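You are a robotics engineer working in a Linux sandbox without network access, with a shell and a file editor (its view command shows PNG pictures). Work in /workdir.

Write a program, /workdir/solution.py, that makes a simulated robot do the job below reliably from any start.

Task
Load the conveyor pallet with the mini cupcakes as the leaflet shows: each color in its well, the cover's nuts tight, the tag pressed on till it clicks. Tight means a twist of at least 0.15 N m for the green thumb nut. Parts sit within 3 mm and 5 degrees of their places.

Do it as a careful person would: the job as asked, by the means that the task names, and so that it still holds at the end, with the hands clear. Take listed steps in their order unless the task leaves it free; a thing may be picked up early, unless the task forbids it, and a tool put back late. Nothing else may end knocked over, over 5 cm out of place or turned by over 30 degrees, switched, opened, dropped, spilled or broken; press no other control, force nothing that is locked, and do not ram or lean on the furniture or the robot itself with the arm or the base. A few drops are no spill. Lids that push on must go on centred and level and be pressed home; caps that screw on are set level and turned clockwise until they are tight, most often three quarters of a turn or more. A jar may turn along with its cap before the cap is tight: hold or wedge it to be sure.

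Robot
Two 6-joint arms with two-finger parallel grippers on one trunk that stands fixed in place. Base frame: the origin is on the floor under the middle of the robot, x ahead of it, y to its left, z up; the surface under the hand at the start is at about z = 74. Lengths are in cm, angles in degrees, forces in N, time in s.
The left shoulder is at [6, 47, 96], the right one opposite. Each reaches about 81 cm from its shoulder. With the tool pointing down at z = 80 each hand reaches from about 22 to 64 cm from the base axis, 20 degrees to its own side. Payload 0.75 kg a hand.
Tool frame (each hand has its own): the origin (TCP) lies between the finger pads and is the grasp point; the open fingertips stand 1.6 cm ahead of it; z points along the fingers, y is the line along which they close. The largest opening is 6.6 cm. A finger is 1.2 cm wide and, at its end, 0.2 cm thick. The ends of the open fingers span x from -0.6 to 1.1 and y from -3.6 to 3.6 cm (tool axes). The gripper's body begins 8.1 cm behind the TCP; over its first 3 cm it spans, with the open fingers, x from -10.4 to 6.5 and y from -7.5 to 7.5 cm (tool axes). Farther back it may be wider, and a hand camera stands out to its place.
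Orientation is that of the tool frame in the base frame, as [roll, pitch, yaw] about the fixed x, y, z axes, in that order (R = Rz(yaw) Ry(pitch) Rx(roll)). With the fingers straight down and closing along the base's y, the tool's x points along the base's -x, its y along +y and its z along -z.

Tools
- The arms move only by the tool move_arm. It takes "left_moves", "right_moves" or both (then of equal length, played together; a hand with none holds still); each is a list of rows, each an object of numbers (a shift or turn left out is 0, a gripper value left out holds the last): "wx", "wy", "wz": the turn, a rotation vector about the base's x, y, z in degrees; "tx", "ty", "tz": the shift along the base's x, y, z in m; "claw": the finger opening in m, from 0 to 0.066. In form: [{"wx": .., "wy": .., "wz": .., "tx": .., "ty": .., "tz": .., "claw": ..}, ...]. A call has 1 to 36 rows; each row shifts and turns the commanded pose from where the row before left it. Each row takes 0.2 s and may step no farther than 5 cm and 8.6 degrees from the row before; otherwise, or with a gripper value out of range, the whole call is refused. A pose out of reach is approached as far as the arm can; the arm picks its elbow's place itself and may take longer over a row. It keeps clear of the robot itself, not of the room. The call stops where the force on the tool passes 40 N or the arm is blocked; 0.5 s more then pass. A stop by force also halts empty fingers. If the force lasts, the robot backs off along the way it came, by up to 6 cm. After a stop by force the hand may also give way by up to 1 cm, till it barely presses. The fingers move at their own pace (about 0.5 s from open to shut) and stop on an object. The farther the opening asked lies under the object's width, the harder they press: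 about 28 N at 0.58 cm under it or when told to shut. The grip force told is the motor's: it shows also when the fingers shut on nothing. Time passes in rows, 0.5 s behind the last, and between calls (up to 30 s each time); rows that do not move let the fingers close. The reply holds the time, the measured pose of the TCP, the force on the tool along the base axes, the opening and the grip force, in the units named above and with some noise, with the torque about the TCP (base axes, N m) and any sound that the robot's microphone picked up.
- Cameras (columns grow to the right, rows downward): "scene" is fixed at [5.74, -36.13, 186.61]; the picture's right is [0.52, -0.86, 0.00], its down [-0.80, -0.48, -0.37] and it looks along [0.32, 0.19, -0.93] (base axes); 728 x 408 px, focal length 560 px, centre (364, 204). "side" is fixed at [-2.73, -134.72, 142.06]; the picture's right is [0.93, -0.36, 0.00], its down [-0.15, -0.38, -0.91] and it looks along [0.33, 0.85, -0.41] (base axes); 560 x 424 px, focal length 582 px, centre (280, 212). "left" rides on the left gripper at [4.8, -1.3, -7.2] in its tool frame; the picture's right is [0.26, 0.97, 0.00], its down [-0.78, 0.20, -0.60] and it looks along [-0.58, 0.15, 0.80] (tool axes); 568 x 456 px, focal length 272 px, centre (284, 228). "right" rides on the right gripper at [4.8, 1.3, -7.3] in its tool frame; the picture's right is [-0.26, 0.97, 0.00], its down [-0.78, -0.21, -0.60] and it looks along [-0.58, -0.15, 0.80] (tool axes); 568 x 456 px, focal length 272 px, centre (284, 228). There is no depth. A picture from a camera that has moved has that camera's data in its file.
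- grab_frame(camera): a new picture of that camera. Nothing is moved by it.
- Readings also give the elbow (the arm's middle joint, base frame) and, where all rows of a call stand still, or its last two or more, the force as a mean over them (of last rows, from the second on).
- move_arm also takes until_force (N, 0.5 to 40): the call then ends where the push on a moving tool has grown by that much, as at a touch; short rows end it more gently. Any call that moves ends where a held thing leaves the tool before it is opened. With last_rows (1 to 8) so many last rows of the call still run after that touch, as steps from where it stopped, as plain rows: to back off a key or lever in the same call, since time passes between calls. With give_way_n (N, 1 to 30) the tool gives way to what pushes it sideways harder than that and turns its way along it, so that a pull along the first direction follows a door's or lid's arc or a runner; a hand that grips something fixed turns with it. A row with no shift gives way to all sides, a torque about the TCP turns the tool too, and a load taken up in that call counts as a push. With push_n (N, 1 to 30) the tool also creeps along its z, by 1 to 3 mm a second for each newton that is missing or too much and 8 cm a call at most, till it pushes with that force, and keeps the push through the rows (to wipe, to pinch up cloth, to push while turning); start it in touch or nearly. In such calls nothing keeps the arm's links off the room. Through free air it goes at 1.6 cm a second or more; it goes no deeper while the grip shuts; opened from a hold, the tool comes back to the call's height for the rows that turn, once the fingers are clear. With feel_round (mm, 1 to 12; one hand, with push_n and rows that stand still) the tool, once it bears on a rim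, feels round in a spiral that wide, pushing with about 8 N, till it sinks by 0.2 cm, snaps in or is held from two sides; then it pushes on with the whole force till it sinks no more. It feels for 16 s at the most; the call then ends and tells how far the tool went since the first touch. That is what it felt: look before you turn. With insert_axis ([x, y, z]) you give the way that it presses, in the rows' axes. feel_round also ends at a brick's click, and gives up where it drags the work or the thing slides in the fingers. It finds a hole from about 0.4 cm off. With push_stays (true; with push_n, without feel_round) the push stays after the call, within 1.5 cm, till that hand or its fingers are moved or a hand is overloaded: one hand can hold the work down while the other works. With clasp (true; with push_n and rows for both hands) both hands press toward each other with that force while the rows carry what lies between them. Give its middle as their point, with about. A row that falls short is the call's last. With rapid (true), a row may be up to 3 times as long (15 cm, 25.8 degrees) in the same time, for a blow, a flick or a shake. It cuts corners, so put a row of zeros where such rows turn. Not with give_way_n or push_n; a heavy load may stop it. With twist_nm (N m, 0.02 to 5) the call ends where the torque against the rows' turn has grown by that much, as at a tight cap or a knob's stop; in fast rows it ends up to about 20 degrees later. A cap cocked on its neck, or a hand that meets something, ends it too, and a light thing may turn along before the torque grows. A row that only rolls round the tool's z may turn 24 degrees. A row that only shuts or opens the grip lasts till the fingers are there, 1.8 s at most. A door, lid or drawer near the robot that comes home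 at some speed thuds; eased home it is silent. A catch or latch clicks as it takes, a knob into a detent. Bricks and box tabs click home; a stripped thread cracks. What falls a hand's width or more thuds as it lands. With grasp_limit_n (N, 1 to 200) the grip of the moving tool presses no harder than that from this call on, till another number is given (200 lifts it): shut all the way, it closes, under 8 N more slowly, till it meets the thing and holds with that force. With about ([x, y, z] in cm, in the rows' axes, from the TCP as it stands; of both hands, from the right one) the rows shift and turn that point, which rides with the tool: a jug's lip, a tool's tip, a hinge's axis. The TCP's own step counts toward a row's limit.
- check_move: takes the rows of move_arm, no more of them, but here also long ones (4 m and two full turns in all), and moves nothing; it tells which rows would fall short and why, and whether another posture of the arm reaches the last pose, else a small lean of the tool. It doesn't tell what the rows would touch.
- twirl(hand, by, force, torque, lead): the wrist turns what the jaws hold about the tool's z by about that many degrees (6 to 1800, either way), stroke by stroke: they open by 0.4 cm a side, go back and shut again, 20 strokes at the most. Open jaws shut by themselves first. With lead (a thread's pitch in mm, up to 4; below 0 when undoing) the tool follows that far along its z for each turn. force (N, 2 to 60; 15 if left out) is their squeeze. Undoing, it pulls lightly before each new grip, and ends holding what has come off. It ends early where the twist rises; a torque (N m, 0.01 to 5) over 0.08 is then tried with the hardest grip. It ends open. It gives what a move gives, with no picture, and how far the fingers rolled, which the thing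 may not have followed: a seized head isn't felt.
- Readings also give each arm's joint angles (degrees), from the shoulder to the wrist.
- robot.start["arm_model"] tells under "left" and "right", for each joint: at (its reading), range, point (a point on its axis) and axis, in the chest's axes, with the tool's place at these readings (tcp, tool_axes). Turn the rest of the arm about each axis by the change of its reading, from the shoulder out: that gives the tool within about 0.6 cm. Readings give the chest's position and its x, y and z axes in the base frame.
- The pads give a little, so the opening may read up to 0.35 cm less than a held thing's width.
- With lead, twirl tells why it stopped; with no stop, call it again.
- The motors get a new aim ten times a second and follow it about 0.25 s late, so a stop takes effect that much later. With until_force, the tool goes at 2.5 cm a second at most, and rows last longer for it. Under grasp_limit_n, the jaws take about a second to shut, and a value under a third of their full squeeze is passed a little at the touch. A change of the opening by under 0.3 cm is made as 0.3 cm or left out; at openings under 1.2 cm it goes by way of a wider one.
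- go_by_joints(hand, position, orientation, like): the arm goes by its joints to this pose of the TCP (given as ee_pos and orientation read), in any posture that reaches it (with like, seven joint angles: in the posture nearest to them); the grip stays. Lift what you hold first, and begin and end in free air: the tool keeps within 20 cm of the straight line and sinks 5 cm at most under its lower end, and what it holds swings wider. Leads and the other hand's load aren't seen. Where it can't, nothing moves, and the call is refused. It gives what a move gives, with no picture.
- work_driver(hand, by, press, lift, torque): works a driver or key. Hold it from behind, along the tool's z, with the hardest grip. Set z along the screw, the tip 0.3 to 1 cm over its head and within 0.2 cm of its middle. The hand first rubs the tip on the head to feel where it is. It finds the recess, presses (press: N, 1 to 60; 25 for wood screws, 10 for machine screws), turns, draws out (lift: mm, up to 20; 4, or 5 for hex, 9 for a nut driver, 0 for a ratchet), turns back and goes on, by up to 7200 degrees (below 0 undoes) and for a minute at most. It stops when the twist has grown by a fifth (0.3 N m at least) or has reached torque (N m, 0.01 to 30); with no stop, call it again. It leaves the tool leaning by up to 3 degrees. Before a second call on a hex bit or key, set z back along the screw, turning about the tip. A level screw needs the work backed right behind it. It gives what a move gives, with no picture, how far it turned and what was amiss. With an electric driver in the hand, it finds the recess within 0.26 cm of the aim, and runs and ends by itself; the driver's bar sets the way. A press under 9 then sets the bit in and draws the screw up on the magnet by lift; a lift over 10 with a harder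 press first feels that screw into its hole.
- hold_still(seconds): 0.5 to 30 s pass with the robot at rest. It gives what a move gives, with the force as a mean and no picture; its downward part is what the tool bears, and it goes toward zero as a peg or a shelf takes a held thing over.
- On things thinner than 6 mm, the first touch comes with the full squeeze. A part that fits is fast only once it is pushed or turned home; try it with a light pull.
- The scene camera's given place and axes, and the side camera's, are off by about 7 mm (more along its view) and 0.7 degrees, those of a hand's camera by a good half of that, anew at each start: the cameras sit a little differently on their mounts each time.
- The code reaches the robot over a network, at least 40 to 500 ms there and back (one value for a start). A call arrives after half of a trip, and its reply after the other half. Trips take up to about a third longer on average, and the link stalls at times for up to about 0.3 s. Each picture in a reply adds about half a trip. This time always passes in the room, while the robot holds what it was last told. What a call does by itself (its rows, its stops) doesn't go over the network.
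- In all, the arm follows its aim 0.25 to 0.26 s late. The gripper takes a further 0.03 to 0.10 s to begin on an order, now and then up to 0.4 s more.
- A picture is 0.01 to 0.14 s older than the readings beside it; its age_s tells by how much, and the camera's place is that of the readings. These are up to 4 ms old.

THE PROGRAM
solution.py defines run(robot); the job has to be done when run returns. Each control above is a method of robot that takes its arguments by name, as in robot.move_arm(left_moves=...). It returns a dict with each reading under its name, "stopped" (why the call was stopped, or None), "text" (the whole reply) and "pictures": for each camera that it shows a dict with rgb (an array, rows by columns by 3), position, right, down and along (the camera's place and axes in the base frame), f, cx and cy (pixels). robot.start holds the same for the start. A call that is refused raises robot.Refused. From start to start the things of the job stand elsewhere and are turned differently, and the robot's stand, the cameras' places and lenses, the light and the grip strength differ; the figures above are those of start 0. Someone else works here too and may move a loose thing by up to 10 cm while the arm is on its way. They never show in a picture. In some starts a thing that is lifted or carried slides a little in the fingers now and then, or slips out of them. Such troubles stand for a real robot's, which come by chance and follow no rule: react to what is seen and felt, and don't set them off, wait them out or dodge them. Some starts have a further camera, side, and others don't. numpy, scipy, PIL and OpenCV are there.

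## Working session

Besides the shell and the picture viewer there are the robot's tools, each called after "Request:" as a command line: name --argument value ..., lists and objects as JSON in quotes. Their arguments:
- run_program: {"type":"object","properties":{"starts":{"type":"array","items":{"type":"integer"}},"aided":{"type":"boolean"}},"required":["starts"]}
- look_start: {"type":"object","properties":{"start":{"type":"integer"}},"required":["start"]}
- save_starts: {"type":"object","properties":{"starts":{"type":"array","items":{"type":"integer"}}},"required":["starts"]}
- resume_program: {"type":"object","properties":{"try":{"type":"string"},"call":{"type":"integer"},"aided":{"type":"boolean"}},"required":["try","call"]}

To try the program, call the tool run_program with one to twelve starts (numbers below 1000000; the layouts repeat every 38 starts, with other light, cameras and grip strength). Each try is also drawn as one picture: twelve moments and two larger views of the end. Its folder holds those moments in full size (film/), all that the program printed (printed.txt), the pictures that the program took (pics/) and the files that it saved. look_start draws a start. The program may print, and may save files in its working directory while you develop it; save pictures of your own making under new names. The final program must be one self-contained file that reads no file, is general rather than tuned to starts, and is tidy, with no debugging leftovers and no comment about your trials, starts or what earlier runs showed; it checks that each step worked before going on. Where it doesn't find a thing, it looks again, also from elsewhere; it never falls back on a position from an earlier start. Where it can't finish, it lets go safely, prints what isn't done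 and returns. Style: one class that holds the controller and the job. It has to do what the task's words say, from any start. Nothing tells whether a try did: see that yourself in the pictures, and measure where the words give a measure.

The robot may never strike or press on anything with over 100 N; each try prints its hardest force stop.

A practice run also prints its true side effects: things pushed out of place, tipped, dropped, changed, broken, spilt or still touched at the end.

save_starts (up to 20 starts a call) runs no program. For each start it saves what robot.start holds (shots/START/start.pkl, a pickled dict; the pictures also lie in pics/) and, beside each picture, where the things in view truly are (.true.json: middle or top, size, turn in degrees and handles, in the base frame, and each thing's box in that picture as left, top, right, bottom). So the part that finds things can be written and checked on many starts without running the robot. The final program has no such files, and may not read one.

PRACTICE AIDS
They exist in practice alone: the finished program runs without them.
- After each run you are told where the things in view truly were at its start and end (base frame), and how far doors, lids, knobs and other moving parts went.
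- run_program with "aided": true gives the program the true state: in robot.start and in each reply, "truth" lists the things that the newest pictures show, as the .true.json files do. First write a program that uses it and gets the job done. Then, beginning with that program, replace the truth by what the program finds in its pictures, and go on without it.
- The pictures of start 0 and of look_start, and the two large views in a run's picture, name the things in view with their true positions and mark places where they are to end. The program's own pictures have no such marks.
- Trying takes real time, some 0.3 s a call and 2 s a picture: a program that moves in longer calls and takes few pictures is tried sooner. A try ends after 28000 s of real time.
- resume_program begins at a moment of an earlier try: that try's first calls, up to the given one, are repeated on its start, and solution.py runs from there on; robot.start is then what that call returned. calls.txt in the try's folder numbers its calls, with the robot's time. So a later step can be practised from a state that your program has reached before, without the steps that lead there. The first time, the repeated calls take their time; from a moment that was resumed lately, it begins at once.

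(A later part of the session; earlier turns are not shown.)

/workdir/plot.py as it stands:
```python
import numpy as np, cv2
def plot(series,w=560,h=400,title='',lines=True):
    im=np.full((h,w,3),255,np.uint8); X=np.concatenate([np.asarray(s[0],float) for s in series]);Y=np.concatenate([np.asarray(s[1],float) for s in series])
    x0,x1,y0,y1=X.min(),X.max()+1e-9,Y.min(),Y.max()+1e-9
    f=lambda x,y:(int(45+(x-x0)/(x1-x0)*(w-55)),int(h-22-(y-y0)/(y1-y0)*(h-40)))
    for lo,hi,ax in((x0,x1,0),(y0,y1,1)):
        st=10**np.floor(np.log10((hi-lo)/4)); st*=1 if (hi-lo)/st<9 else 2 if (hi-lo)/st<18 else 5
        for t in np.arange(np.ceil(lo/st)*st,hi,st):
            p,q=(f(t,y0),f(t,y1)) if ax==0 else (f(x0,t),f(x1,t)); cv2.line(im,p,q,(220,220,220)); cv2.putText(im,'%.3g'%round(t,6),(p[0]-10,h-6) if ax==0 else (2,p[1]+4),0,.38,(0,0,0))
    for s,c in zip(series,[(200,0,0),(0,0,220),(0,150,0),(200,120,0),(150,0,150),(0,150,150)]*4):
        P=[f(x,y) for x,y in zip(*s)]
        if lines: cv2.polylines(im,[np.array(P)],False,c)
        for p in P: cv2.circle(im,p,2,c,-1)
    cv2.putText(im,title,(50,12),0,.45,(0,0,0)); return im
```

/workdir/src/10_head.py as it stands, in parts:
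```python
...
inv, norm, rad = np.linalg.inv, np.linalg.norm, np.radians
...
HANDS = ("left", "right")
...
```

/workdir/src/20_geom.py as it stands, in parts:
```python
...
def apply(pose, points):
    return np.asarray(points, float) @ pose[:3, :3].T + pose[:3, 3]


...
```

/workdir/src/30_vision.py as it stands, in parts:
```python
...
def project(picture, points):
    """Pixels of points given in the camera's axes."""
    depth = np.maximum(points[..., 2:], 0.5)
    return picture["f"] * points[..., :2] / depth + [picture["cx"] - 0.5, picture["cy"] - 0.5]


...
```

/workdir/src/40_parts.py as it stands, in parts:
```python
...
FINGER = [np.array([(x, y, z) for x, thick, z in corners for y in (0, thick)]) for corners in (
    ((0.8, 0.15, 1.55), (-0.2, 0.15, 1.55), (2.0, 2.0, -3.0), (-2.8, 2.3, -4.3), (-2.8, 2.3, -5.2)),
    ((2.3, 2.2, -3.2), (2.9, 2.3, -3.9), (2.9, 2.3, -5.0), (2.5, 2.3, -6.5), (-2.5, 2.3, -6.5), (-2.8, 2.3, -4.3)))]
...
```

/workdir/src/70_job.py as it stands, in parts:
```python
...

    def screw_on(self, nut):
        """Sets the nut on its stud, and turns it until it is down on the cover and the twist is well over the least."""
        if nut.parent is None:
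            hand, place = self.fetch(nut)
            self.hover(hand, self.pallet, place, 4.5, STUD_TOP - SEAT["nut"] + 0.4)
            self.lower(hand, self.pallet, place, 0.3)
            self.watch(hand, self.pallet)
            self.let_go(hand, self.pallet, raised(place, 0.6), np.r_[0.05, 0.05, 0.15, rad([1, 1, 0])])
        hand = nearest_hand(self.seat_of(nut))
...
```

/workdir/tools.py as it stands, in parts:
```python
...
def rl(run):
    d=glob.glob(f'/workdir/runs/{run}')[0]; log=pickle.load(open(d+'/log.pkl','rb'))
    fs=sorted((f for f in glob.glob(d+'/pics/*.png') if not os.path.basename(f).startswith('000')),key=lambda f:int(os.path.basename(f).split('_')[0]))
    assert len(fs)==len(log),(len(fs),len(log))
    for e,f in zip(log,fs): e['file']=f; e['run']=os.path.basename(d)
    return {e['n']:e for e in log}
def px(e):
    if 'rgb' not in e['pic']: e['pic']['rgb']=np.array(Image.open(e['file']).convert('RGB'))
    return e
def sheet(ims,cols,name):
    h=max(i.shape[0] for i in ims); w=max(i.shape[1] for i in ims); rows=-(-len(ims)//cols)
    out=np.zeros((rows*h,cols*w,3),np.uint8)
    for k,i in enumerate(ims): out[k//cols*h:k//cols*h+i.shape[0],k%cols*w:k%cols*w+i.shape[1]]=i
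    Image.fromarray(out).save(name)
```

```bash
cd /workdir && grep -h 'GRIP.*cupcake' runs/021_start*/log.txt | awk '{print $4,$5}' | tr '\n' ';'; echo; grep -h '!!!' runs/021_start*/log.txt | cut -c1-200; grep -n '"cupcake": grip' runs/02[0-2]_start*/solution.py; grep -n -A6 'def close_on' runs/021_start7/solution.py | head -12; ls runs; for r in 9 5 10 12 24 26; do echo $r; grep -h 'GRIP.*cupcake' runs/024_start$r/log.txt | awk '{print $2,$4,$5}' | tr '\n' ';'; echo; done
```

```text
4.2 6.5;4.02 3.4;4.17 7.0;4.14 5.9;3.9 1.8;3.9 2.9;4.02 3.1;4.22 3.2;4.11 7.5;3.88 7.9;4.15 7.4;3.88 12.8;4.11 7.5;4.14 6.0;4.03 3.0;4.03 2.9;4.21 6.8;4.05 3.9;3.98 3.9;4.14 7.3;4.14 8.9;4.06 7.1;4.09 9.3;4.06 1.6;4.06 7.2;4.12 7.7;4.06 6.1;4.04 5.5;4.09 8.4;
!!! t378 take<fetch<seat_cupcake stopped in row 4 (left hand): the held thing left the tool; the commanded pose is now the measured one None []
!!! t549 take<fetch<fit_plate stopped in row 5 (left hand): the held thing left the tool; the commanded pose is now the measured one None []
runs/020_start9/solution.py:552:    "cupcake": grip_data(1.65, (0.25, 0.85), 4.1, 5.8, 4),
runs/021_start10/solution.py:552:    "cupcake": grip_data(1.65, (0.25, 0.85), 4.1, 5.8, 4),
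runs/021_start24/solution.py:552:    "cupcake": grip_data(1.65, (0.25, 0.85), 4.1, 5.8, 4),
runs/021_start7/solution.py:552:    "cupcake": grip_data(1.65, (0.25, 0.85), 4.1, 5.8, 4),
runs/021_start9/solution.py:552:    "cupcake": grip_data(1.65, (0.25, 0.85), 4.1, 5.8, 4),
runs/022_start10/solution.py:552:    "cupcake": grip_data(1.65, (0.25, 0.85), 4.1, 5.8, 4),
1024:    def close_on(self, hand, kind):
1025-        self.grip(hand, 0, grasp_limit_n=GRIPS[kind].squeeze)
1026-        if not self.holds(hand, kind):
1027-            raise RuntimeError(f"the {hand} hand has no hold of the {kind}")
1028-
1029-    def take(self, part, plan):
1030-        hand = plan.hand
--
1495:    def close_on(s,h,k):
1496-        try: super().close_on(h,k)
1497-        finally: s.say('GRIP',h,k,s.opening(h),s.reply[h+'_grasp_force'])
1498-    def roll(s,h,*a):
003_start2
004_start0
005_start0
005_start11
005_start4
006_start7
007_start0
007_start4
008_start0
008_start7
009_start0
009_start5
010_start0
011_start24
011_start9
012_start24
012_start7
013_start9
014_start24
015_start0
015_start1
015_start10
015_start11
015_start2
015_start3
015_start4
015_start5
015_start6
015_start7
015_start8
015_start9
016_start9
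017_start9
018_start9
019_start9
020_start9
021_start10
021_start24
021_start7
021_start9
022_start10
023_start10
024_start10
024_start12
024_start24
024_start26
024_start5
024_start9
9
right 3.97 4.4;right 3.84 1.7;right 3.92 1.5;right 3.92 2.2;
5
left 3.99 2.5;right 4.02 3.4;right 3.93 0.1;right 3.93 1.6;right 3.93 0.0;
10
right 3.87 0.0;right 3.96 4.0;right 4.05 4.5;right 3.99 3.1;right 3.96 1.8;right 4.02 4.4;right 3.93 1.9;right 4.02 1.7;right 3.93 3.3;left 3.96 2.8;
12
right 3.98 3.4;right 3.98 3.0;right 4.03 3.5;right 4.0 3.5;right 4.03 3.3;right 4.03 3.7;left 4.0 3.2;right 4.0 3.0;right 3.98 3.0;
24
right 4.01 6.0;right 3.91 1.6;
26
right 4.03 3.7;right 4.0 3.6;right 3.98 3.4;left 3.99 3.5;right 3.98 2.7;right 3.96 3.0;
```

```bash
cd /workdir && grep -h 'nest' runs/024_start10/log.txt | head -20 | cut -c1-200;  grep -B9 -m1 'GRIP right nest' runs/024_start10/log.txt | cut -c1-200; grep -B9 -m1 'GRIP right nest' runs/024_start24/log.txt | cut -c1-200
```

```text
   #1 search scene nest ok p0.99 l555 s1 true [45.6, -45.4, 75.8] tilt 0 off [-0.08 -0.52  0.  ]
== fit_plate t150 nest
== take t150 nest right lean 0 cost 1.7
   #27 reach_for right nest ok p1.00 l1297 s3 true [45.6, -45.4, 75.8] tilt 0 off [0.05 0.76 0.  ]
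   #28 reach_for right nest ok p0.99 l1350 s6 true [45.6, -45.4, 75.8] tilt 0 off [0.05 0.75 0.  ]
   #29 reach_for right nest ok p0.92 l1395 s4 true [45.6, -45.4, 75.8] tilt 0 off [-0.04  0.72  0.  ]
GRIP right nest 2.43 23.6
== FAILED take RuntimeError('the right hand has no hold of the nest')
== FAILED fit_plate RuntimeError('the right hand has no hold of the nest')
== MISHAP the right hand has no hold of the nest
   #30 search scene nest ok p0.99 l558 s0 true [45.6, -45.5, 75.8] tilt 0 off [-0.01  0.82  0.  ]
== fit_plate t177 nest
== take t177 nest right lean 0 cost 1.7
   #31 reach_for right nest ok p1.00 l1298 s1 true [45.6, -45.5, 75.8] tilt 0 off [-0.04  0.81  0.  ]
   #32 reach_for right nest ok p1.00 l1376 s0 true [45.6, -45.5, 75.8] tilt 0 off [-0.05  0.8   0.  ]
   #33 reach_for right nest ok p0.96 l1332 s5 true [45.6, -45.5, 75.8] tilt 0 off [-0.01  0.8   0.  ]
GRIP right nest 1.14 23.8
   #34 watch right nest ok p0.96 l1043 s1 true [45.5, -45.5, 78.6] tilt 0 off [0.08 0.83 0.02] rel [0.24 0.02 2.42] tl 0.1
   #35 ear_height right nest ok p0.83 l1056 s1 true [45.2, -6.7, 82.3] tilt 0 off [-0.29  0.84  0.05] rel [0.28 0.02 2.42] tl 0.3
   #36 ear_height left nest ok p0.90 l521 s4 true [45.2, -6.7, 82.3] tilt 0 off [-0.24  0.74 -0.1 ] rel [ 0.3  -0.01  2.42] tl 0.5
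== take t150 nest right lean 0 cost 1.7
t155 travel<park<take left [  1.   19.5 100. ] err [ 0.15  0.08 -0.02] [-0.1  0.3 -0.1] F [-0.8, -0.5, -1.2] w 2.43 
t159 travel<reach_for<take right [ 45.99 -44.7   85.4 ] err [ 0.3  -0.09  0.27] [-0.1 -0.2  0.5] F [-4.5, 0.6, -1.1] w 3.03 
   #27 reach_for right nest ok p1.00 l1297 s3 true [45.6, -45.4, 75.8] tilt 0 off [0.05 0.76 0.  ]
t162 reach_for<take<fetch right [ 45.95 -44.65  80.9 ] err [-0.07  0.1  -0.1 ] [ 0.1 -0.1 -0.2] F [0.2, -0.9, -0.5] w 3.03 
   #28 reach_for right nest ok p0.99 l1350 s6 true [45.6, -45.4, 75.8] tilt 0 off [0.05 0.75 0.  ]
t164 reach_for<take<fetch right [ 45.95 -44.67  76.4 ] err [0.17 0.02 0.04] [-0.1 -0.1  0.1] F [-1.4, 0.0, 0.5] w 3.03 
   #29 reach_for right nest ok p0.92 l1395 s4 true [45.6, -45.4, 75.8] tilt 0 off [-0.04  0.72  0.  ]
t166 settle<reach_for<take right [ 45.85 -44.69  76.4 ] err [-0.    0.01  0.09] [-0.1 -0.   0.4] F [-0.1, -0.9, -1.8] w 3.03 
GRIP right nest 2.43 23.6
t118 travel<reach_for<take right [ 39.39 -42.86  85.4 ] err [-0.03  0.05  0.03] [-0.1  0.2  0.2] F [0.4, 0.5, -0.7] w 3.03 
   #20 reach_for right nest ok p1.00 l1275 s1 true [39.4, -43.1, 75.8] tilt 0 off [-0.27  0.53  0.  ]
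t121 reach_for<take<fetch right [ 39.39 -42.71  80.9 ] err [-0.14 -0.01  0.04] [-0.1  0.2  0.1] F [1.8, -0.3, 0.0] w 3.03 
   #21 reach_for right nest ok p0.99 l1356 s1 true [39.4, -43.1, 75.8] tilt 0 off [-0.31  0.51 -0.  ]
t123 reach_for<take<fetch right [ 39.36 -42.74  76.4 ] err [-0.16 -0.11  0.06] [-0.   0.1  0.1] F [1.0, 0.8, -1.6] w 3.03 
   #22 reach_for right nest ok p0.95 l1322 s1 true [39.4, -43.1, 75.8] tilt 0 off [-0.31  0.49 -0.  ]
t125 settle<reach_for<take right [ 39.35 -42.75  76.4 ] err [-0.09  0.04  0.05] [-0.1 -0.1 -0. ] F [1.7, 0.5, -1.6] w 3.03 
t127 settle<reach_for<take right [ 39.35 -42.75  76.4 ] err [-0.11  0.08  0.08] [-0.   0.3  0.1] F [4.4, 0.6, -1.6] w 3.03 
t128 settle<reach_for<take right [ 39.35 -42.75  76.4 ] err [-0.1   0.02  0.03] [-0.   0.2  0.1] F [3.7, 0.2, -1.1] w 3.03 
GRIP right nest 2.41 32.2
```

```bash
cd /workdir && awk '/== screw_on/{f=1} f' runs/024_start26/log.txt | grep -E 'ROLL|nut|==' | cut -c1-170 | sed -E 's/ tilt [0-9]+//; s/screw_on //; s/green nut //' | head -75
```

```text
== t525 green nut
== take t525 left lean 0 cost 3.3
   #105 reach_for left ok p1.00 l160 s0 true [48.2, 14.2, 74.8] off [0.05 0.29 0.  ]
   #106 reach_for left ok p1.00 l200 s0 true [48.2, 14.2, 74.8] off [0.05 0.31 0.  ]
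   #107 reach_for left ok p0.96 l270 s1 true [48.2, 14.2, 74.8] off [0.03 0.32 0.  ]
GRIP left nut 2.65 13.6
   #108 watch left ok p1.00 l156 s0 true [48.2, 14.1, 77.7] off [ 0.06  0.33 -0.02] rel [-0.04  0.06  1.94] tl 0.3
   #109 watch left ok p1.00 l155 s0 true [44.3, 7.4, 82.4] off [ 0.13  0.2  -0.19] rel [-0.07  0.07  1.94] tl 0.2
   #110 watch left ok p1.00 l155 s0 true [44.3, 7.4, 79.1] off [ 0.08  0.23 -0.21] rel [-0.08  0.08  1.97] tl 0.4
   #111 watch left ok p1.00 l154 s1 true [44.4, 7.3, 78.4] off [ 0.15  0.19 -0.19] rel [-0.1   0.06  1.99] tl 0.3
   #112 left ok p1.00 l239 s2 true [44.4, 7.3, 78.4] off [ 0.12  0.25 -0.03] rel [-13.67   0.05   3.57] tl 0.4
ROLL left (48, 4, 15) 0.14 w 2.68 lag 0.57 F [-2.5, 2.5, -0.4]
   #113 left ok p1.00 l255 s1 true [44.4, 7.3, 78.3] off [ 0.12  0.23 -0.02] rel [-13.66   0.05   3.48] tl 0.5
ROLL left (48, 4, 15) 0.09 w 2.67 lag 0.16 F [-0.6, -0.9, 0.2]
   #114 left ok p1.00 l254 s1 true [44.4, 7.3, 78.3] off [ 0.11  0.22 -0.1 ] rel [-13.65   0.05   3.4 ] tl 0.6
ROLL left (48, 4, 15) 0.08 w 2.61 lag 0.50 F [-1.7, 0.7, -0.2]
   #115 left ok p1.00 l247 s1 true [44.3, 7.3, 78.2] off [ 0.21  0.2  -0.09] rel [-13.64   0.05   3.31] tl 0.8
ROLL left (48, 4, 15) 0.13 w 2.57 lag 0.41 F [-1.4, 1.5, 1.0]
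   #116 left ok p1.00 l239 s1 true [44.3, 7.3, 78.2] off [ 0.2   0.19 -0.17] rel [-13.63   0.04   3.22] tl 1.0
ROLL left (48, 4, 15) 0.09 w 2.67 lag 0.44 F [-5.3, 4.9, 0.1]
   #117 left ok p1.00 l254 s1 true [44.3, 7.3, 78.1] off [ 0.2   0.18 -0.14] rel [-13.62   0.04   3.15] tl 1.0
ROLL left (48, 4, 15) 0.05 w 2.69 lag 0.22 F [-3.4, 3.8, -0.5]
   #118 left ok p0.97 l253 s1 true [44.3, 7.3, 78.1] off [ 0.2   0.18 -0.2 ] rel [-13.62   0.03   3.09] tl 1.2
ROLL left (48, 4, 15) 0.06 w 2.68 lag 0.20 F [4.2, -5.9, -0.8]
   #119 left ok p1.00 l254 s1 true [44.3, 7.3, 78.0] off [ 0.2   0.17 -0.17] rel [-13.62   0.03   3.02] tl 1.2
ROLL left (48, 4, 15) 0.09 w 2.59 lag 0.37 F [4.6, -4.4, -0.1]
   #120 left ok p1.00 l258 s1 true [44.3, 7.3, 78.0] off [ 0.19  0.16 -0.22] rel [-13.61   0.03   2.97] tl 1.4
ROLL left (48, 4, 15) 0.09 w 2.68 lag 0.64 F [5.5, -5.2, 1.8]
   #121 left ok p1.00 l250 s1 true [44.3, 7.3, 77.9] off [ 0.19  0.16 -0.18] rel [-13.61   0.02   2.91] tl 1.4
ROLL left (48, 4, 15) 0.07 w 2.68 lag 0.51 F [-2.0, 2.4, 0.5]
   #122 left ok p1.00 l237 s1 true [44.3, 7.3, 77.9] off [ 0.19  0.16 -0.24] rel [-13.6    0.02   2.85] tl 1.4
ROLL left (48, 4, 15) 0.13 w 2.68 lag 0.79 F [3.3, -3.8, -0.5]
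   #123 left ok p1.00 l239 s1 true [44.3, 7.3, 77.8] off [ 0.19  0.15 -0.19] rel [-13.6    0.02   2.8 ] tl 1.4
ROLL left (48, 4, 15) 0.21 w 2.57 lag 0.56 F [5.4, -5.6, 0.0]
   #124 left ok p1.00 l238 s1 true [44.4, 7.3, 77.8] off [ 0.1   0.15 -0.26] rel [-13.6    0.03   2.73] tl 1.4
ROLL left (48, 1, 25) 0.34 w 2.64 lag 1.29 F [3.4, -2.8, 0.2]
   #125 check_seat left ok p1.00 l187 s0 true [44.4, 7.3, 77.8] off [ 0.09  0.15 -0.34] rel [-13.59   0.03   2.65] tl 1.4
== FAILED RuntimeError("the doesn't sit in its place")
== MISHAP the doesn't sit in its place
== WITHDRAW
== survey t839
   #126 search scene ok p1.00 l32 s0 true [30.9, -18.8, 74.8] off [0.2  0.15 0.  ]
== t839 green nut
   #127 reach_for left ok p1.00 l156 s1 true [44.4, 7.3, 77.8] off [ 0.09  0.15 -0.35] rel [-13.59   0.03   2.64] tl 1.4
   #128 reach_for left ok p1.00 l193 s1 true [44.4, 7.3, 77.8] off [ 0.09  0.15 -0.35] rel [-13.59   0.03   2.63] tl 1.3
   #129 reach_for left ok p1.00 l261 s2 true [44.4, 7.3, 77.8] off [ 0.09  0.16 -0.33] rel [-13.6    0.03   2.66] tl 1.4
   #130 left ok p1.00 l262 s1 true [44.4, 7.3, 77.8] off [ 0.13  0.19 -0.25] rel [-13.63   0.07   2.73] tl 1.4
ROLL left (48, 4, 15) 0.26 w 2.65 lag 0.76 F [-4.2, 4.6, 0.2]
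   #131 left ok p0.97 l265 s1 true [44.4, 7.3, 77.8] off [ 0.12  0.19 -0.23] rel [-13.63   0.06   2.75] tl 1.4
ROLL left (48, 4, 15) 0.07 w 2.26 lag 0.33 F [0.5, 2.3, 1.1]
   #132 left ok p1.00 l266 s0 true [44.4, 7.3, 77.8] off [ 0.12  0.18 -0.23] rel [-13.62   0.06   2.75] tl 1.4
ROLL left (48, 4, 15) -0.01 w 2.27 lag 0.16 F [5.2, -2.6, 2.7]
   #133 left ok p1.00 l254 s0 true [44.4, 7.3, 77.8] off [ 0.11  0.18 -0.24] rel [-13.61   0.06   2.74] tl 1.4
ROLL left (48, 4, 15) 0.1 w 2.55 lag 0.44 F [-3.0, 5.3, -0.3]
   #134 left ok p1.00 l249 s0 true [44.5, 7.3, 77.8] off [ 0.01  0.17 -0.25] rel [-13.61   0.05   2.74] tl 1.4
ROLL left (48, 4, 15) 0.12 w 2.47 lag 0.47 F [6.5, -4.2, 0.9]
   #135 left ok p1.00 l226 s0 true [44.5, 7.3, 77.8] off [ 0.02  0.16 -0.26] rel [-13.6    0.06   2.73] tl 1.5
ROLL left (48, 4, 15) -0.12 w 2.35 lag 0.16 F [0.9, 2.6, -0.1]
   #136 left ok p1.00 l231 s0 true [44.5, 7.3, 77.8] off [ 0.03  0.16 -0.26] rel [-13.59   0.06   2.72] tl 1.5
ROLL left (48, 4, 15) 0.09 w 2.42 lag 0.61 F [-2.2, 3.7, -0.2]
   #137 left ok p1.00 l226 s0 true [44.5, 7.3, 77.8] off [ 0.03  0.15 -0.26] rel [-13.59   0.07   2.73] tl 1.6
ROLL left (48, 4, 15) 0.04 w 2.42 lag 0.52 F [-5.7, 7.3, 0.0]
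   #138 left ok p1.00 l227 s0 true [44.5, 7.3, 77.8] off [ 0.03  0.15 -0.27] rel [-13.59   0.07   2.72] tl 1.6
ROLL left (48, 4, 15) 0.12 w 2.43 lag 0.52 F [-7.7, 10.6, -0.1]
   #139 left ok p1.00 l268 s0 true [44.5, 7.3, 77.8] off [ 0.03  0.15 -0.27] rel [-13.58   0.07   2.71] tl 1.6
ROLL left (48, 4, 15) 0.09 w 2.44 lag 0.68 F [2.6, -0.3, 1.6]
   #140 left ok p1.00 l268 s0 true [44.5, 7.3, 77.8] off [ 0.03  0.14 -0.28] rel [-13.58   0.06   2.71] tl 1.6
ROLL left (48, 4, 15) 0.08 w 2.44 lag 0.34 F [-2.3, 4.7, -0.1]
   #141 left ok p1.00 l230 s0 true [44.5, 7.3, 77.8] off [ 0.04  0.14 -0.28] rel [-13.58   0.07   2.71] tl 1.7
ROLL left (48, 4, 15) 0.11 w 2.5 lag 0.36 F [1.3, 0.7, -0.4]
   #142 left ok p1.00 l250 s0 true [44.4, 7.3, 77.8] off [ 0.13  0.14 -0.28] rel [-13.58   0.06   2.7 ] tl 1.7
ROLL left (48, 4, 15) 0.12 w 2.46 lag 0.68 F [1.0, 2.1, 2.6]
   #143 left ok p1.00 l252 s0 true [44.4, 7.3, 77.8] off [ 0.13  0.14 -0.3 ] rel [-13.58   0.06   2.69] tl 1.6
ROLL left (48, 4, 15) 0.13 w 2.57 lag 0.61 F [1.1, 0.6, 0.6]
   #144 left ok p1.00 l266 s0 true [44.4, 7.3, 77.8] off [ 0.13  0.14 -0.3 ] rel [-13.58   0.06   2.69] tl 1.6
```

```bash
cd /workdir && cat v.py; python3 v.py v/a.png 3 raw 024_start26:112,124,125,131,133,140
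```

```text
# v.py out.png cols [raw] run:n,n ...
from tools import *
a=sys.argv[1:]; out,cols=a[0],int(a[1]); raw='raw' in a; ims=[]
for x in a[2:]:
    if ':' not in x: continue
    r,ns=x.split(':'); L=rl(r)
    for n in ns.split(','):
        e=px(L[int(n)])
        if raw: e['fits']=[]
        ims.append(overlay(e,1,.8,r[-7:]+' #'+n))
sheet(ims,cols,out)
```

View /workdir/v/a.png

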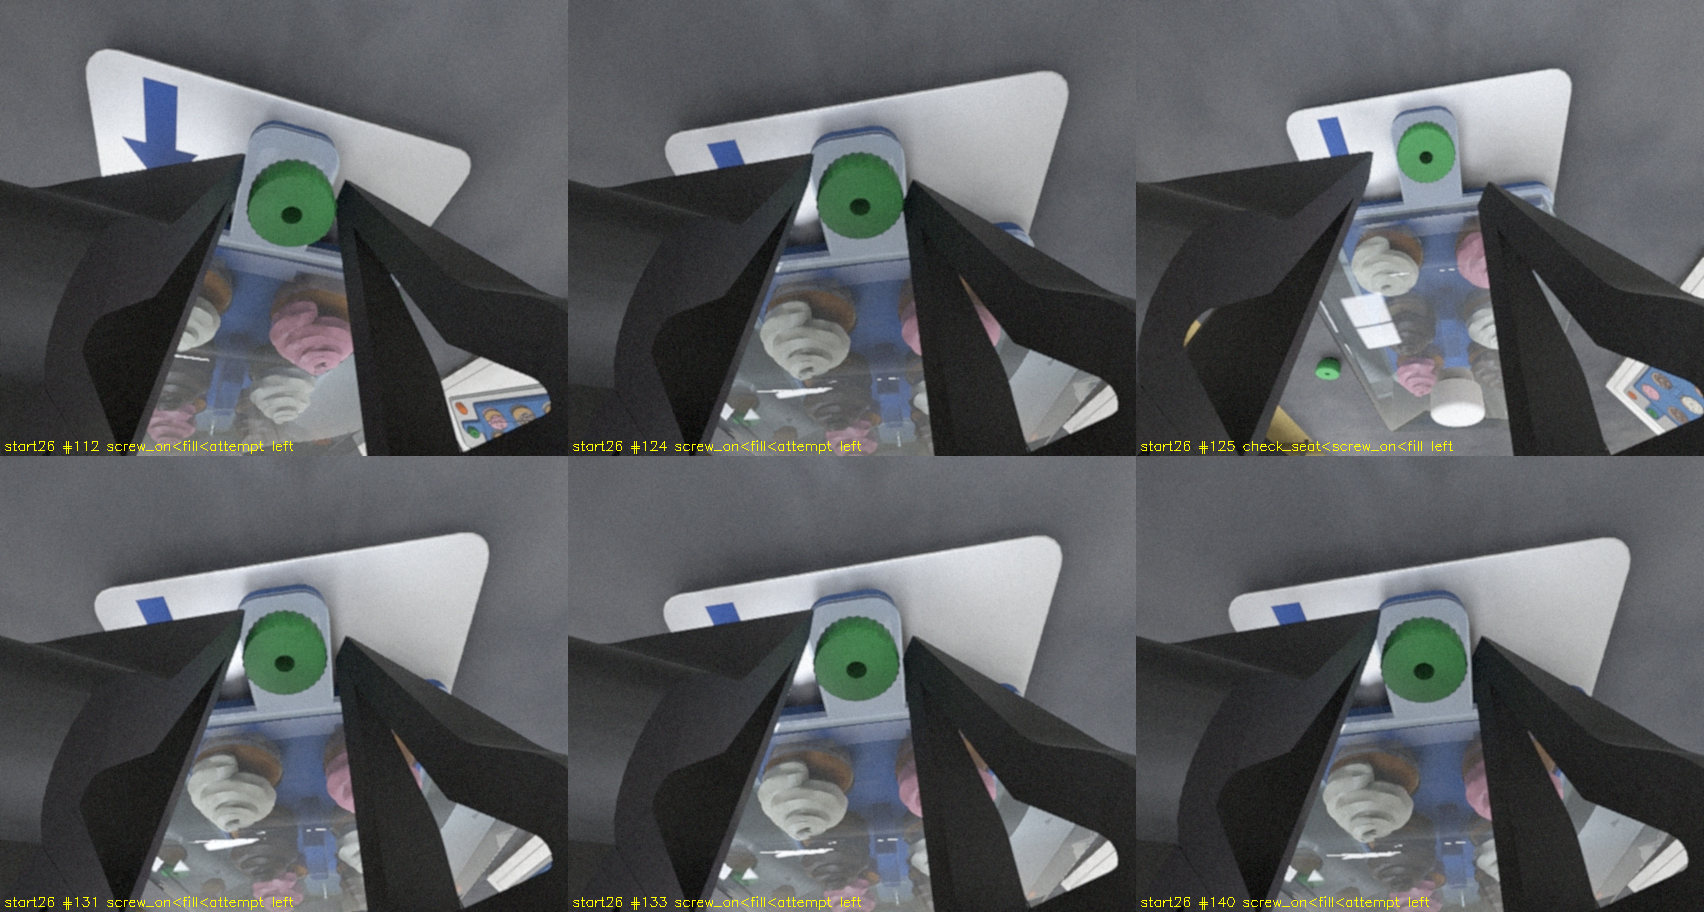

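```bash
cd /workdir && cat > t.py <<'E'
from tools import *
for run,lo,hi in (('024_start26',110,160),('024_start12',0,999),('021_start7',0,999)):
    L=rl(run); out=[]
    for n,e in L.items():
        if lo<=n<=hi and e['tag'].startswith('screw_on') :
            T=[t for t in e['truth'] if 'nut' in t['name'] and t['centre'][2]>77]
            T.sort(key=lambda t:norm(np.array(t['centre'])-e['tools'][e['cam']][:3,3]))
            if T: out.append('%d:%d/%.1f'%(n,T[0]['yaw'],T[0]['centre'][2]))
    print(run,' '.join(out))
print(T[0])
E
python3 t.py; grep -h ROLL runs/024_start12/log.txt | awk '{print $3 $4 $5,$6,$8,$10}' | tr '\n' ';' ; echo; grep -h ROLL runs/021_start7/log.txt | awk '{print $3 $4 $5,$6,$8,$10}' | tr '\n' ';'
```

```text
024_start26 112:-127/78.4 113:47/78.3 114:-137/78.3 115:37/78.2 116:-148/78.2 117:25/78.1 118:-160/78.1 119:21/78.0 120:-150/78.0 121:22/77.9 122:-158/77.9 123:22/77.8 124:-146/77.8 130:-166/77.8 131:-168/77.8 132:-169/77.8 133:-170/77.8 134:-171/77.8 135:-173/77.8 136:-174/77.8 137:-176/77.8 138:-176/77.8 139:-177/77.8 140:-178/77.8 141:-178/77.8 142:-180/77.8 143:179/77.8 144:178/77.8 145:178/77.8 151:178/77.8 152:176/77.8 153:176/77.8 154:175/77.8 155:175/77.8 156:174/77.8
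024_start12 162:166/78.4 163:-20/78.4 164:154/78.3 165:-32/78.3 166:145/78.2 167:-39/78.2 168:133/78.1 169:-49/78.1 170:126/78.0 171:-59/77.9 172:118/77.9 173:-69/77.8 174:109/77.8 175:70/77.8 181:63/77.8 182:61/77.8 183:61/77.8 184:61/77.8 185:60/77.8 186:60/77.8 187:60/77.8 188:58/77.8 189:58/77.8 190:58/77.8 191:57/77.8 192:57/77.8 193:57/77.8 194:56/77.8 195:55/77.8 196:55/77.8 197:54/77.8 198:54/77.8 199:54/77.8 200:53/77.8 201:52/77.8 202:51/77.8 203:50/77.8 204:50/77.8 209:50/77.8 210:49/77.8 211:49/77.8 212:48/77.8 213:48/77.8 214:47/77.8 215:47/77.8 216:47/77.8 217:46/77.8 218:46/77.8 219:46/77.8 220:45/77.8 221:45/77.8 222:45/77.8 223:45/77.8 224:44/77.8 225:44/77.8 226:44/77.8 227:44/77.8 228:43/77.8 229:43/77.8 230:43/77.8 231:43/77.8 232:43/77.8
021_start7 114:144/78.4 115:144/78.4 116:-41/78.3 117:-41/78.3 118:135/78.3 119:135/78.3 120:-48/78.2 121:-48/78.2 122:126/78.2 123:126/78.2 124:-61/78.1 125:-61/78.1 126:112/78.1 127:112/78.1 128:-73/78.0 129:-73/78.0 130:104/78.0 131:104/78.0 132:-76/77.9 133:-76/77.9 134:98/77.9 135:98/77.9 136:-89/77.8 137:-89/77.8 138:113/77.8 139:113/77.8 155:-19/78.4 156:-19/78.4 157:154/78.3 158:154/78.3 159:-37/78.3 160:-37/78.3 161:137/78.2 162:137/78.2 163:-50/78.2 164:-50/78.2 165:123/78.1 166:123/78.1 167:-63/78.1 168:-63/78.1 169:104/78.0 170:104/78.0 171:-86/78.0 172:-86/78.0 173:83/77.9 174:83/77.9 175:-106/77.9 176:-106/77.9 177:64/77.8 178:64/77.8 179:-55/77.8 180:-55/77.8
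{'name': 'green thumb nut', 'centre': [39.6, -16.4, 77.8], 'size': [2.8, 2.6, 1.6], 'yaw': -55.0, 'tilt': 0, 'foot_top_z': [77.0, 78.6]}
(48,4,15) 0.11 2.68 0.80;(48,4,15) 0.12 2.68 0.53;(48,4,15) 0.11 2.65 0.52;(48,4,15) 0.14 2.6 0.38;(48,4,15) 0.1 2.57 0.42;(48,4,15) 0.12 2.6 0.46;(48,4,15) 0.06 2.65 0.29;(48,4,15) 0.06 2.68 0.55;(48,4,15) 0.17 2.68 0.54;(48,4,15) 0.11 2.68 0.62;(48,4,15) 0.16 2.63 0.58;(48,4,15) 0.21 2.6 0.80;(48,4,15) 0.22 2.57 0.88;(48,1,25) 0.37 2.52 1.31;(48,4,15) 0.2 2.55 0.41;(48,4,15) 0.19 2.55 0.29;(48,4,15) 0.22 2.65 0.66;(48,4,15) 0.17 2.65 0.57;(48,4,15) 0.19 2.65 0.41;(48,4,15) 0.17 2.65 0.08;(48,4,15) 0.19 2.6 0.34;(48,4,15) 0.22 2.65 0.48;(48,4,15) 0.22 2.65 0.62;(48,4,15) 0.27 2.68 0.51;(48,4,15) 0.25 2.68 0.81;(48,4,15) 0.2 2.68 0.68;(48,4,15) 0.23 2.6 0.60;(48,4,15) 0.19 2.63 0.39;(48,4,15) 0.24 2.63 0.77;(48,4,15) 0.24 2.68 0.63;(48,4,15) 0.26 2.68 0.60;(48,4,15) 0.27 2.68 0.80;(48,4,15) 0.1 2.18 0.27;(48,4,15) 0.19 2.65 0.66;(48,4,15) 0.06 2.18 0.11;(48,4,15) 0.1 2.21 0.53;(48,4,15) 0.05 2.21 0.25;(48,4,15) 0.15 2.16 0.48;(48,4,15) 0.12 2.21 0.27;(48,4,15) 0.11 2.21 0.37;(48,4,15) 0.16 2.16 0.35;(48,4,15) 0.13 2.21 0.19;(48,4,15) 0.17 2.18 0.41;(48,4,15) 0.24 2.21 0.46;(48,1,25) 0.13 2.16 0.24;(48,4,15) 0.14 2.21 0.49;(48,4,15) 0.11 2.21 0.10;(48,4,15) 0.11 2.21 0.39;(48,4,15) 0.1 2.24 0.35;(48,4,15) 0.11 2.21 -0.01;(48,4,15) 0.1 2.24 0.33;(48,4,15) 0.09 2.26 0.38;(48,4,15) 0.07 2.21 0.52;(48,4,15) 0.07 2.26 0.27;(48,4,15) 0.15 2.05 0.36;(48,4,15) 0.06 2.21 0.17;(48,4,15) 0.1 2.26 0.47;(48,4,15) 0.03 2.24 0.30;(48,4,15) 0.15 2.24 0.59;(48,4,15) 0.1 2.26 -0.02;(48,4,15) 0.12 2.21 0.43;(48,4,15) 0.11 2.24 0.16;
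(48,4,15) 0.12 2.58 0.88;(48,4,15) 0.15 2.6 0.70;(48,4,15) 0.16 2.65 0.93;(48,4,15) 0.09 2.69 0.62;(48,4,15) 0.11 2.69 0.74;(48,4,15) 0.14 2.65 0.61;(48,4,15) 0.14 2.58 0.93;(48,4,15) 0.17 2.58 1.00;(48,4,15) 0.13 2.58 0.69;(48,4,15) 0.19 2.62 0.95;(48,4,15) 0.17 2.69 1.04;(48,4,15) 0.32 2.62 1.32;(48,1,25) 0.42 2.53 1.34;(48,4,15) 0.08 2.69 0.41;(48,4,15) 0.11 2.6 0.20;(48,4,15) 0.17 2.58 0.23;(48,4,15) 0.11 2.67 0.33;(48,4,15) 0.17 2.69 0.30;(48,4,15) 0.14 2.69 -0.10;(48,4,15) 0.11 2.58 -0.08;(48,4,15) 0.06 2.67 -0.06;(48,4,15) 0.04 2.69 -0.10;(48,4,15) 0.05 2.65 -0.19;(48,4,15) 0.08 2.6 -0.11;(48,4,15) 0.27 2.62 -0.07;(48,1,25) 0.42 2.65 0.34;
```

```bash
cd /workdir && python3 v.py v/a.png 3 raw 024_start12:162,175,190,201,210,230; grep -E '#(162|175|190|201|210|230) ' runs/024_start12/log.txt | cut -c1-200; grep -A3 -E '#(209) .*nut' runs/024_start12/log.txt | cut -c1-200
```

```text
   #162 screw_on left pallet ok p0.87 l728 s1 true [43.5, -3.6, 75.9] tilt 0 off [0.05 0.34 0.  ]
   #162 screw_on left green nut ok p1.00 l222 s1 true [43.2, 10.1, 78.4] tilt 0 off [ 0.02  0.31 -0.1 ] rel [-13.68   0.02   3.48] tl 0.4
   #175 screw_on left pallet ok p0.98 l554 s1 true [43.4, -3.6, 75.9] tilt 0 off [0.16 0.33 0.  ]
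   #175 screw_on left green nut ok p1.00 l233 s0 true [43.1, 10.1, 77.8] tilt 0 off [ 0.06  0.19 -0.26] rel [-13.6   -0.04   2.71] tl 1.7
   #190 screw_on left pallet ok p0.98 l605 s3 true [43.3, -3.5, 75.9] tilt 0 off [0.24 0.24 0.  ]
   #190 screw_on left green nut ok p1.00 l224 s1 true [43.0, 10.2, 77.8] tilt 0 off [ 0.14  0.11 -0.3 ] rel [-13.6   -0.04   2.67] tl 1.9
   #201 screw_on left pallet ok p0.98 l557 s5 true [43.3, -3.5, 75.9] tilt 0 off [0.24 0.25 0.01]
   #201 screw_on left green nut ok p1.00 l229 s0 true [43.2, 10.2, 77.8] tilt 0 off [-0.05  0.09 -0.31] rel [-13.57  -0.03   2.65] tl 1.9
   #210 screw_on left pallet ok p1.00 l549 s16 true [43.4, -3.6, 75.9] tilt 0 off [0.13 0.37 0.01]
   #210 screw_on left green nut ok p1.00 l201 s0 true [43.4, 10.1, 77.8] tilt 0 off [-0.17  0.25 -0.24] rel [-13.61   0.05   2.73] tl 2.2
   #230 screw_on left pallet ok p1.00 l537 s10 true [43.4, -4.0, 75.9] tilt 0 off [0.2  0.54 0.01]
   #230 screw_on left green nut ok p1.00 l230 s0 true [43.8, 9.7, 77.8] tilt 0 off [-0.07  0.36 -0.31] rel [-13.55   0.03   2.65] tl 2.2
   #209 screw_on left green nut ok p1.00 l229 s1 true [43.4, 10.2, 77.8] tilt 0 off [-0.17  0.15 -0.23] rel [-13.62   0.05   2.74] tl 2.2
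t1604 settle<screw_on<fill left [43.18 10.4  78.88] err [-0.04 -0.05 -0.05] [-0.  -0.1 -0.2] F [-2.1, 2.2, 0.1] w 3.38 
t1605 settle<screw_on<fill left [43.18 10.4  78.88] err [-0.06 -0.03 -0.06] [ 0.  0. -0.] F [2.2, -2.0, -0.1] w 3.38 
t1606 settle<screw_on<fill left [43.18 10.4  78.88] err [ 0.1  -0.15  0.12] [-0.2 -0.2 -0.1] F [-2.5, 1.8, -1.0] w 3.38 
```

View /workdir/v/a.png

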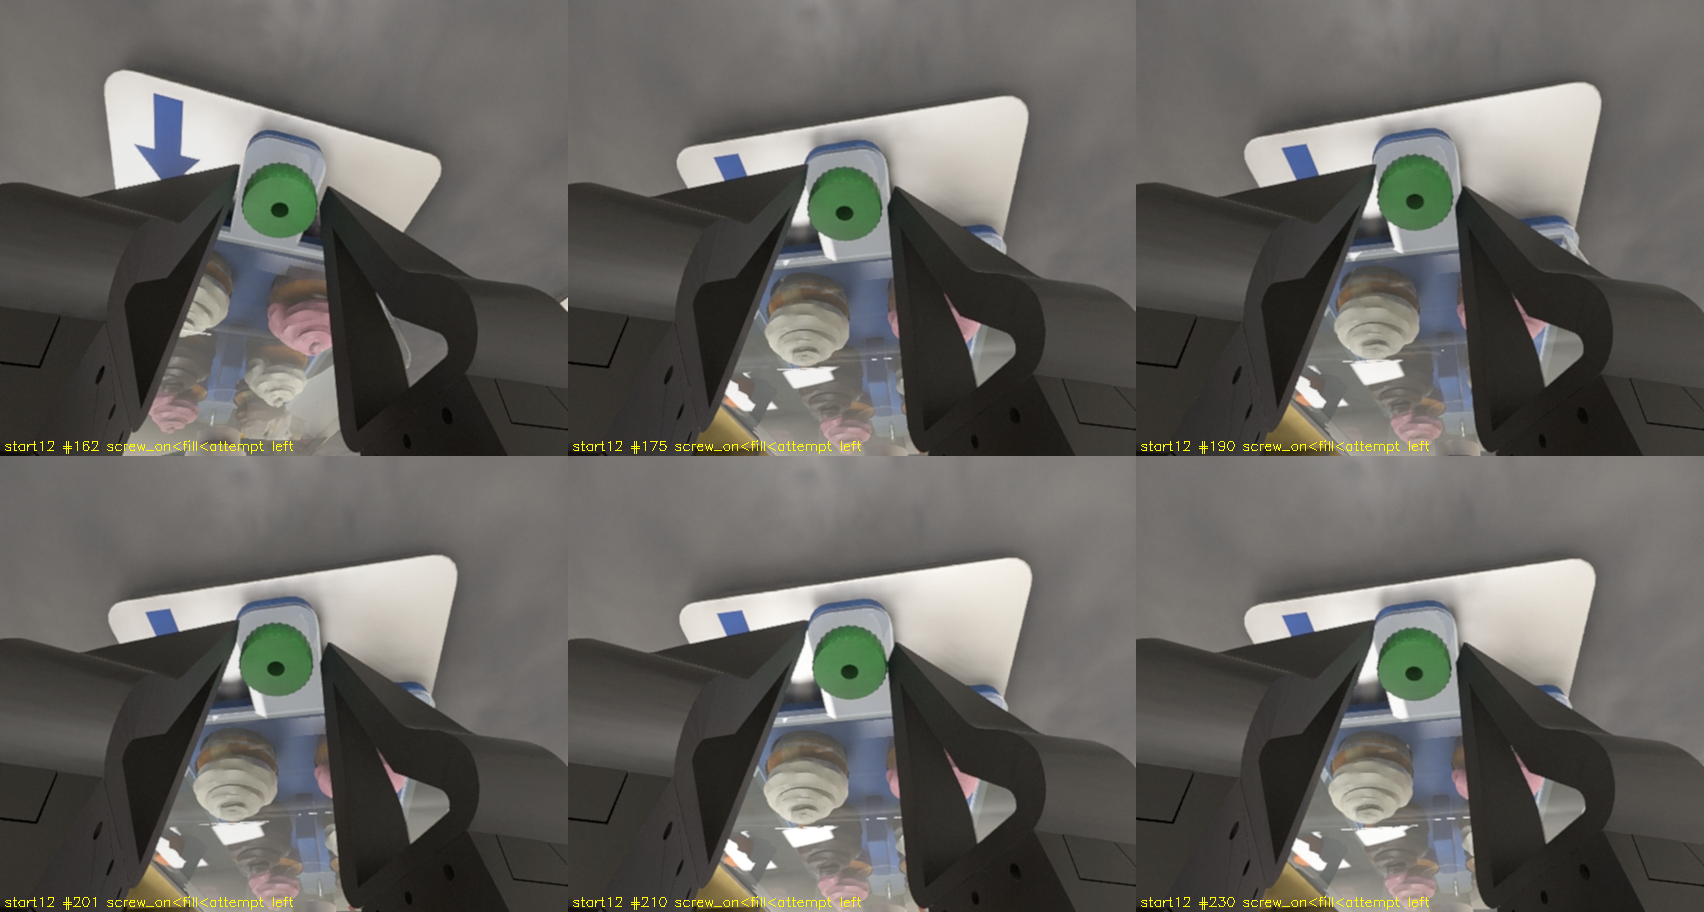

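```bash
cd /workdir && cat > t.py <<'E'
from tools import *
ims=[]
for run in ('024_start9','024_start10','024_start24','024_start26','024_start5','024_start12'):
    L=rl(run)
    for hand in HANDS:
        es=[e for e in L.values() if e['cam']==hand and e['tag'].startswith('calib')]
        last=[e for e in L.values() if e['cam']==hand][-1]
        mount=inv(last['tools'][hand])@last['eye']
        im=np.max([px(e)['pic']['rgb'] for e in es],0); e=es[0]
        im=(255*(im/255.)**.6).astype(np.uint8); S=5; row=[]
        for side in (-1,1):
            P=project(e['pic'],apply(inv(mount),(FINGER[0]+[0,e['opening'][hand]/2,0])*[1,side,1]))
            c=P[:4].mean(0).round().astype(int)+[0,8]; crop=cv2.resize(im[c[1]-20:c[1]+20,c[0]-20:c[0]+20],None,fx=S,fy=S,interpolation=cv2.INTER_CUBIC)
            for p in P[:4]: cv2.circle(crop,tuple(((p-c+20.5)*S).round().astype(int).tolist()),2,(255,0,0),-1)
            row.append(crop)
        row=np.hstack(row); cv2.putText(row,run[9:]+hand,(3,12),0,.45,(255,255,0)); ims.append(row)
        print(run,hand,mount[:3,3],e['opening'][hand])
sheet(ims,4,'v/a.png')
E
python3 t.py
```

```text
024_start9 left [ 5.06 -1.69 -7.04] 6.6
024_start9 right [ 5.1   1.27 -7.31] 6.6
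024_start10 left [ 4.91 -0.71 -7.39] 6.6
024_start10 right [ 4.83  1.09 -7.07] 6.6
024_start24 left [ 4.65 -1.51 -7.58] 6.6
024_start24 right [ 5.18  1.53 -7.7 ] 6.6
024_start26 left [ 4.46 -1.34 -6.62] 6.6
024_start26 right [ 4.85  1.59 -7.29] 6.6
024_start5 left [ 4.32 -1.57 -7.06] 6.6
024_start5 right [ 4.16  1.65 -6.44] 6.6
024_start12 left [ 5.24 -1.19 -7.83] 6.6
024_start12 right [ 4.55  1.51 -7.4 ] 6.6
```

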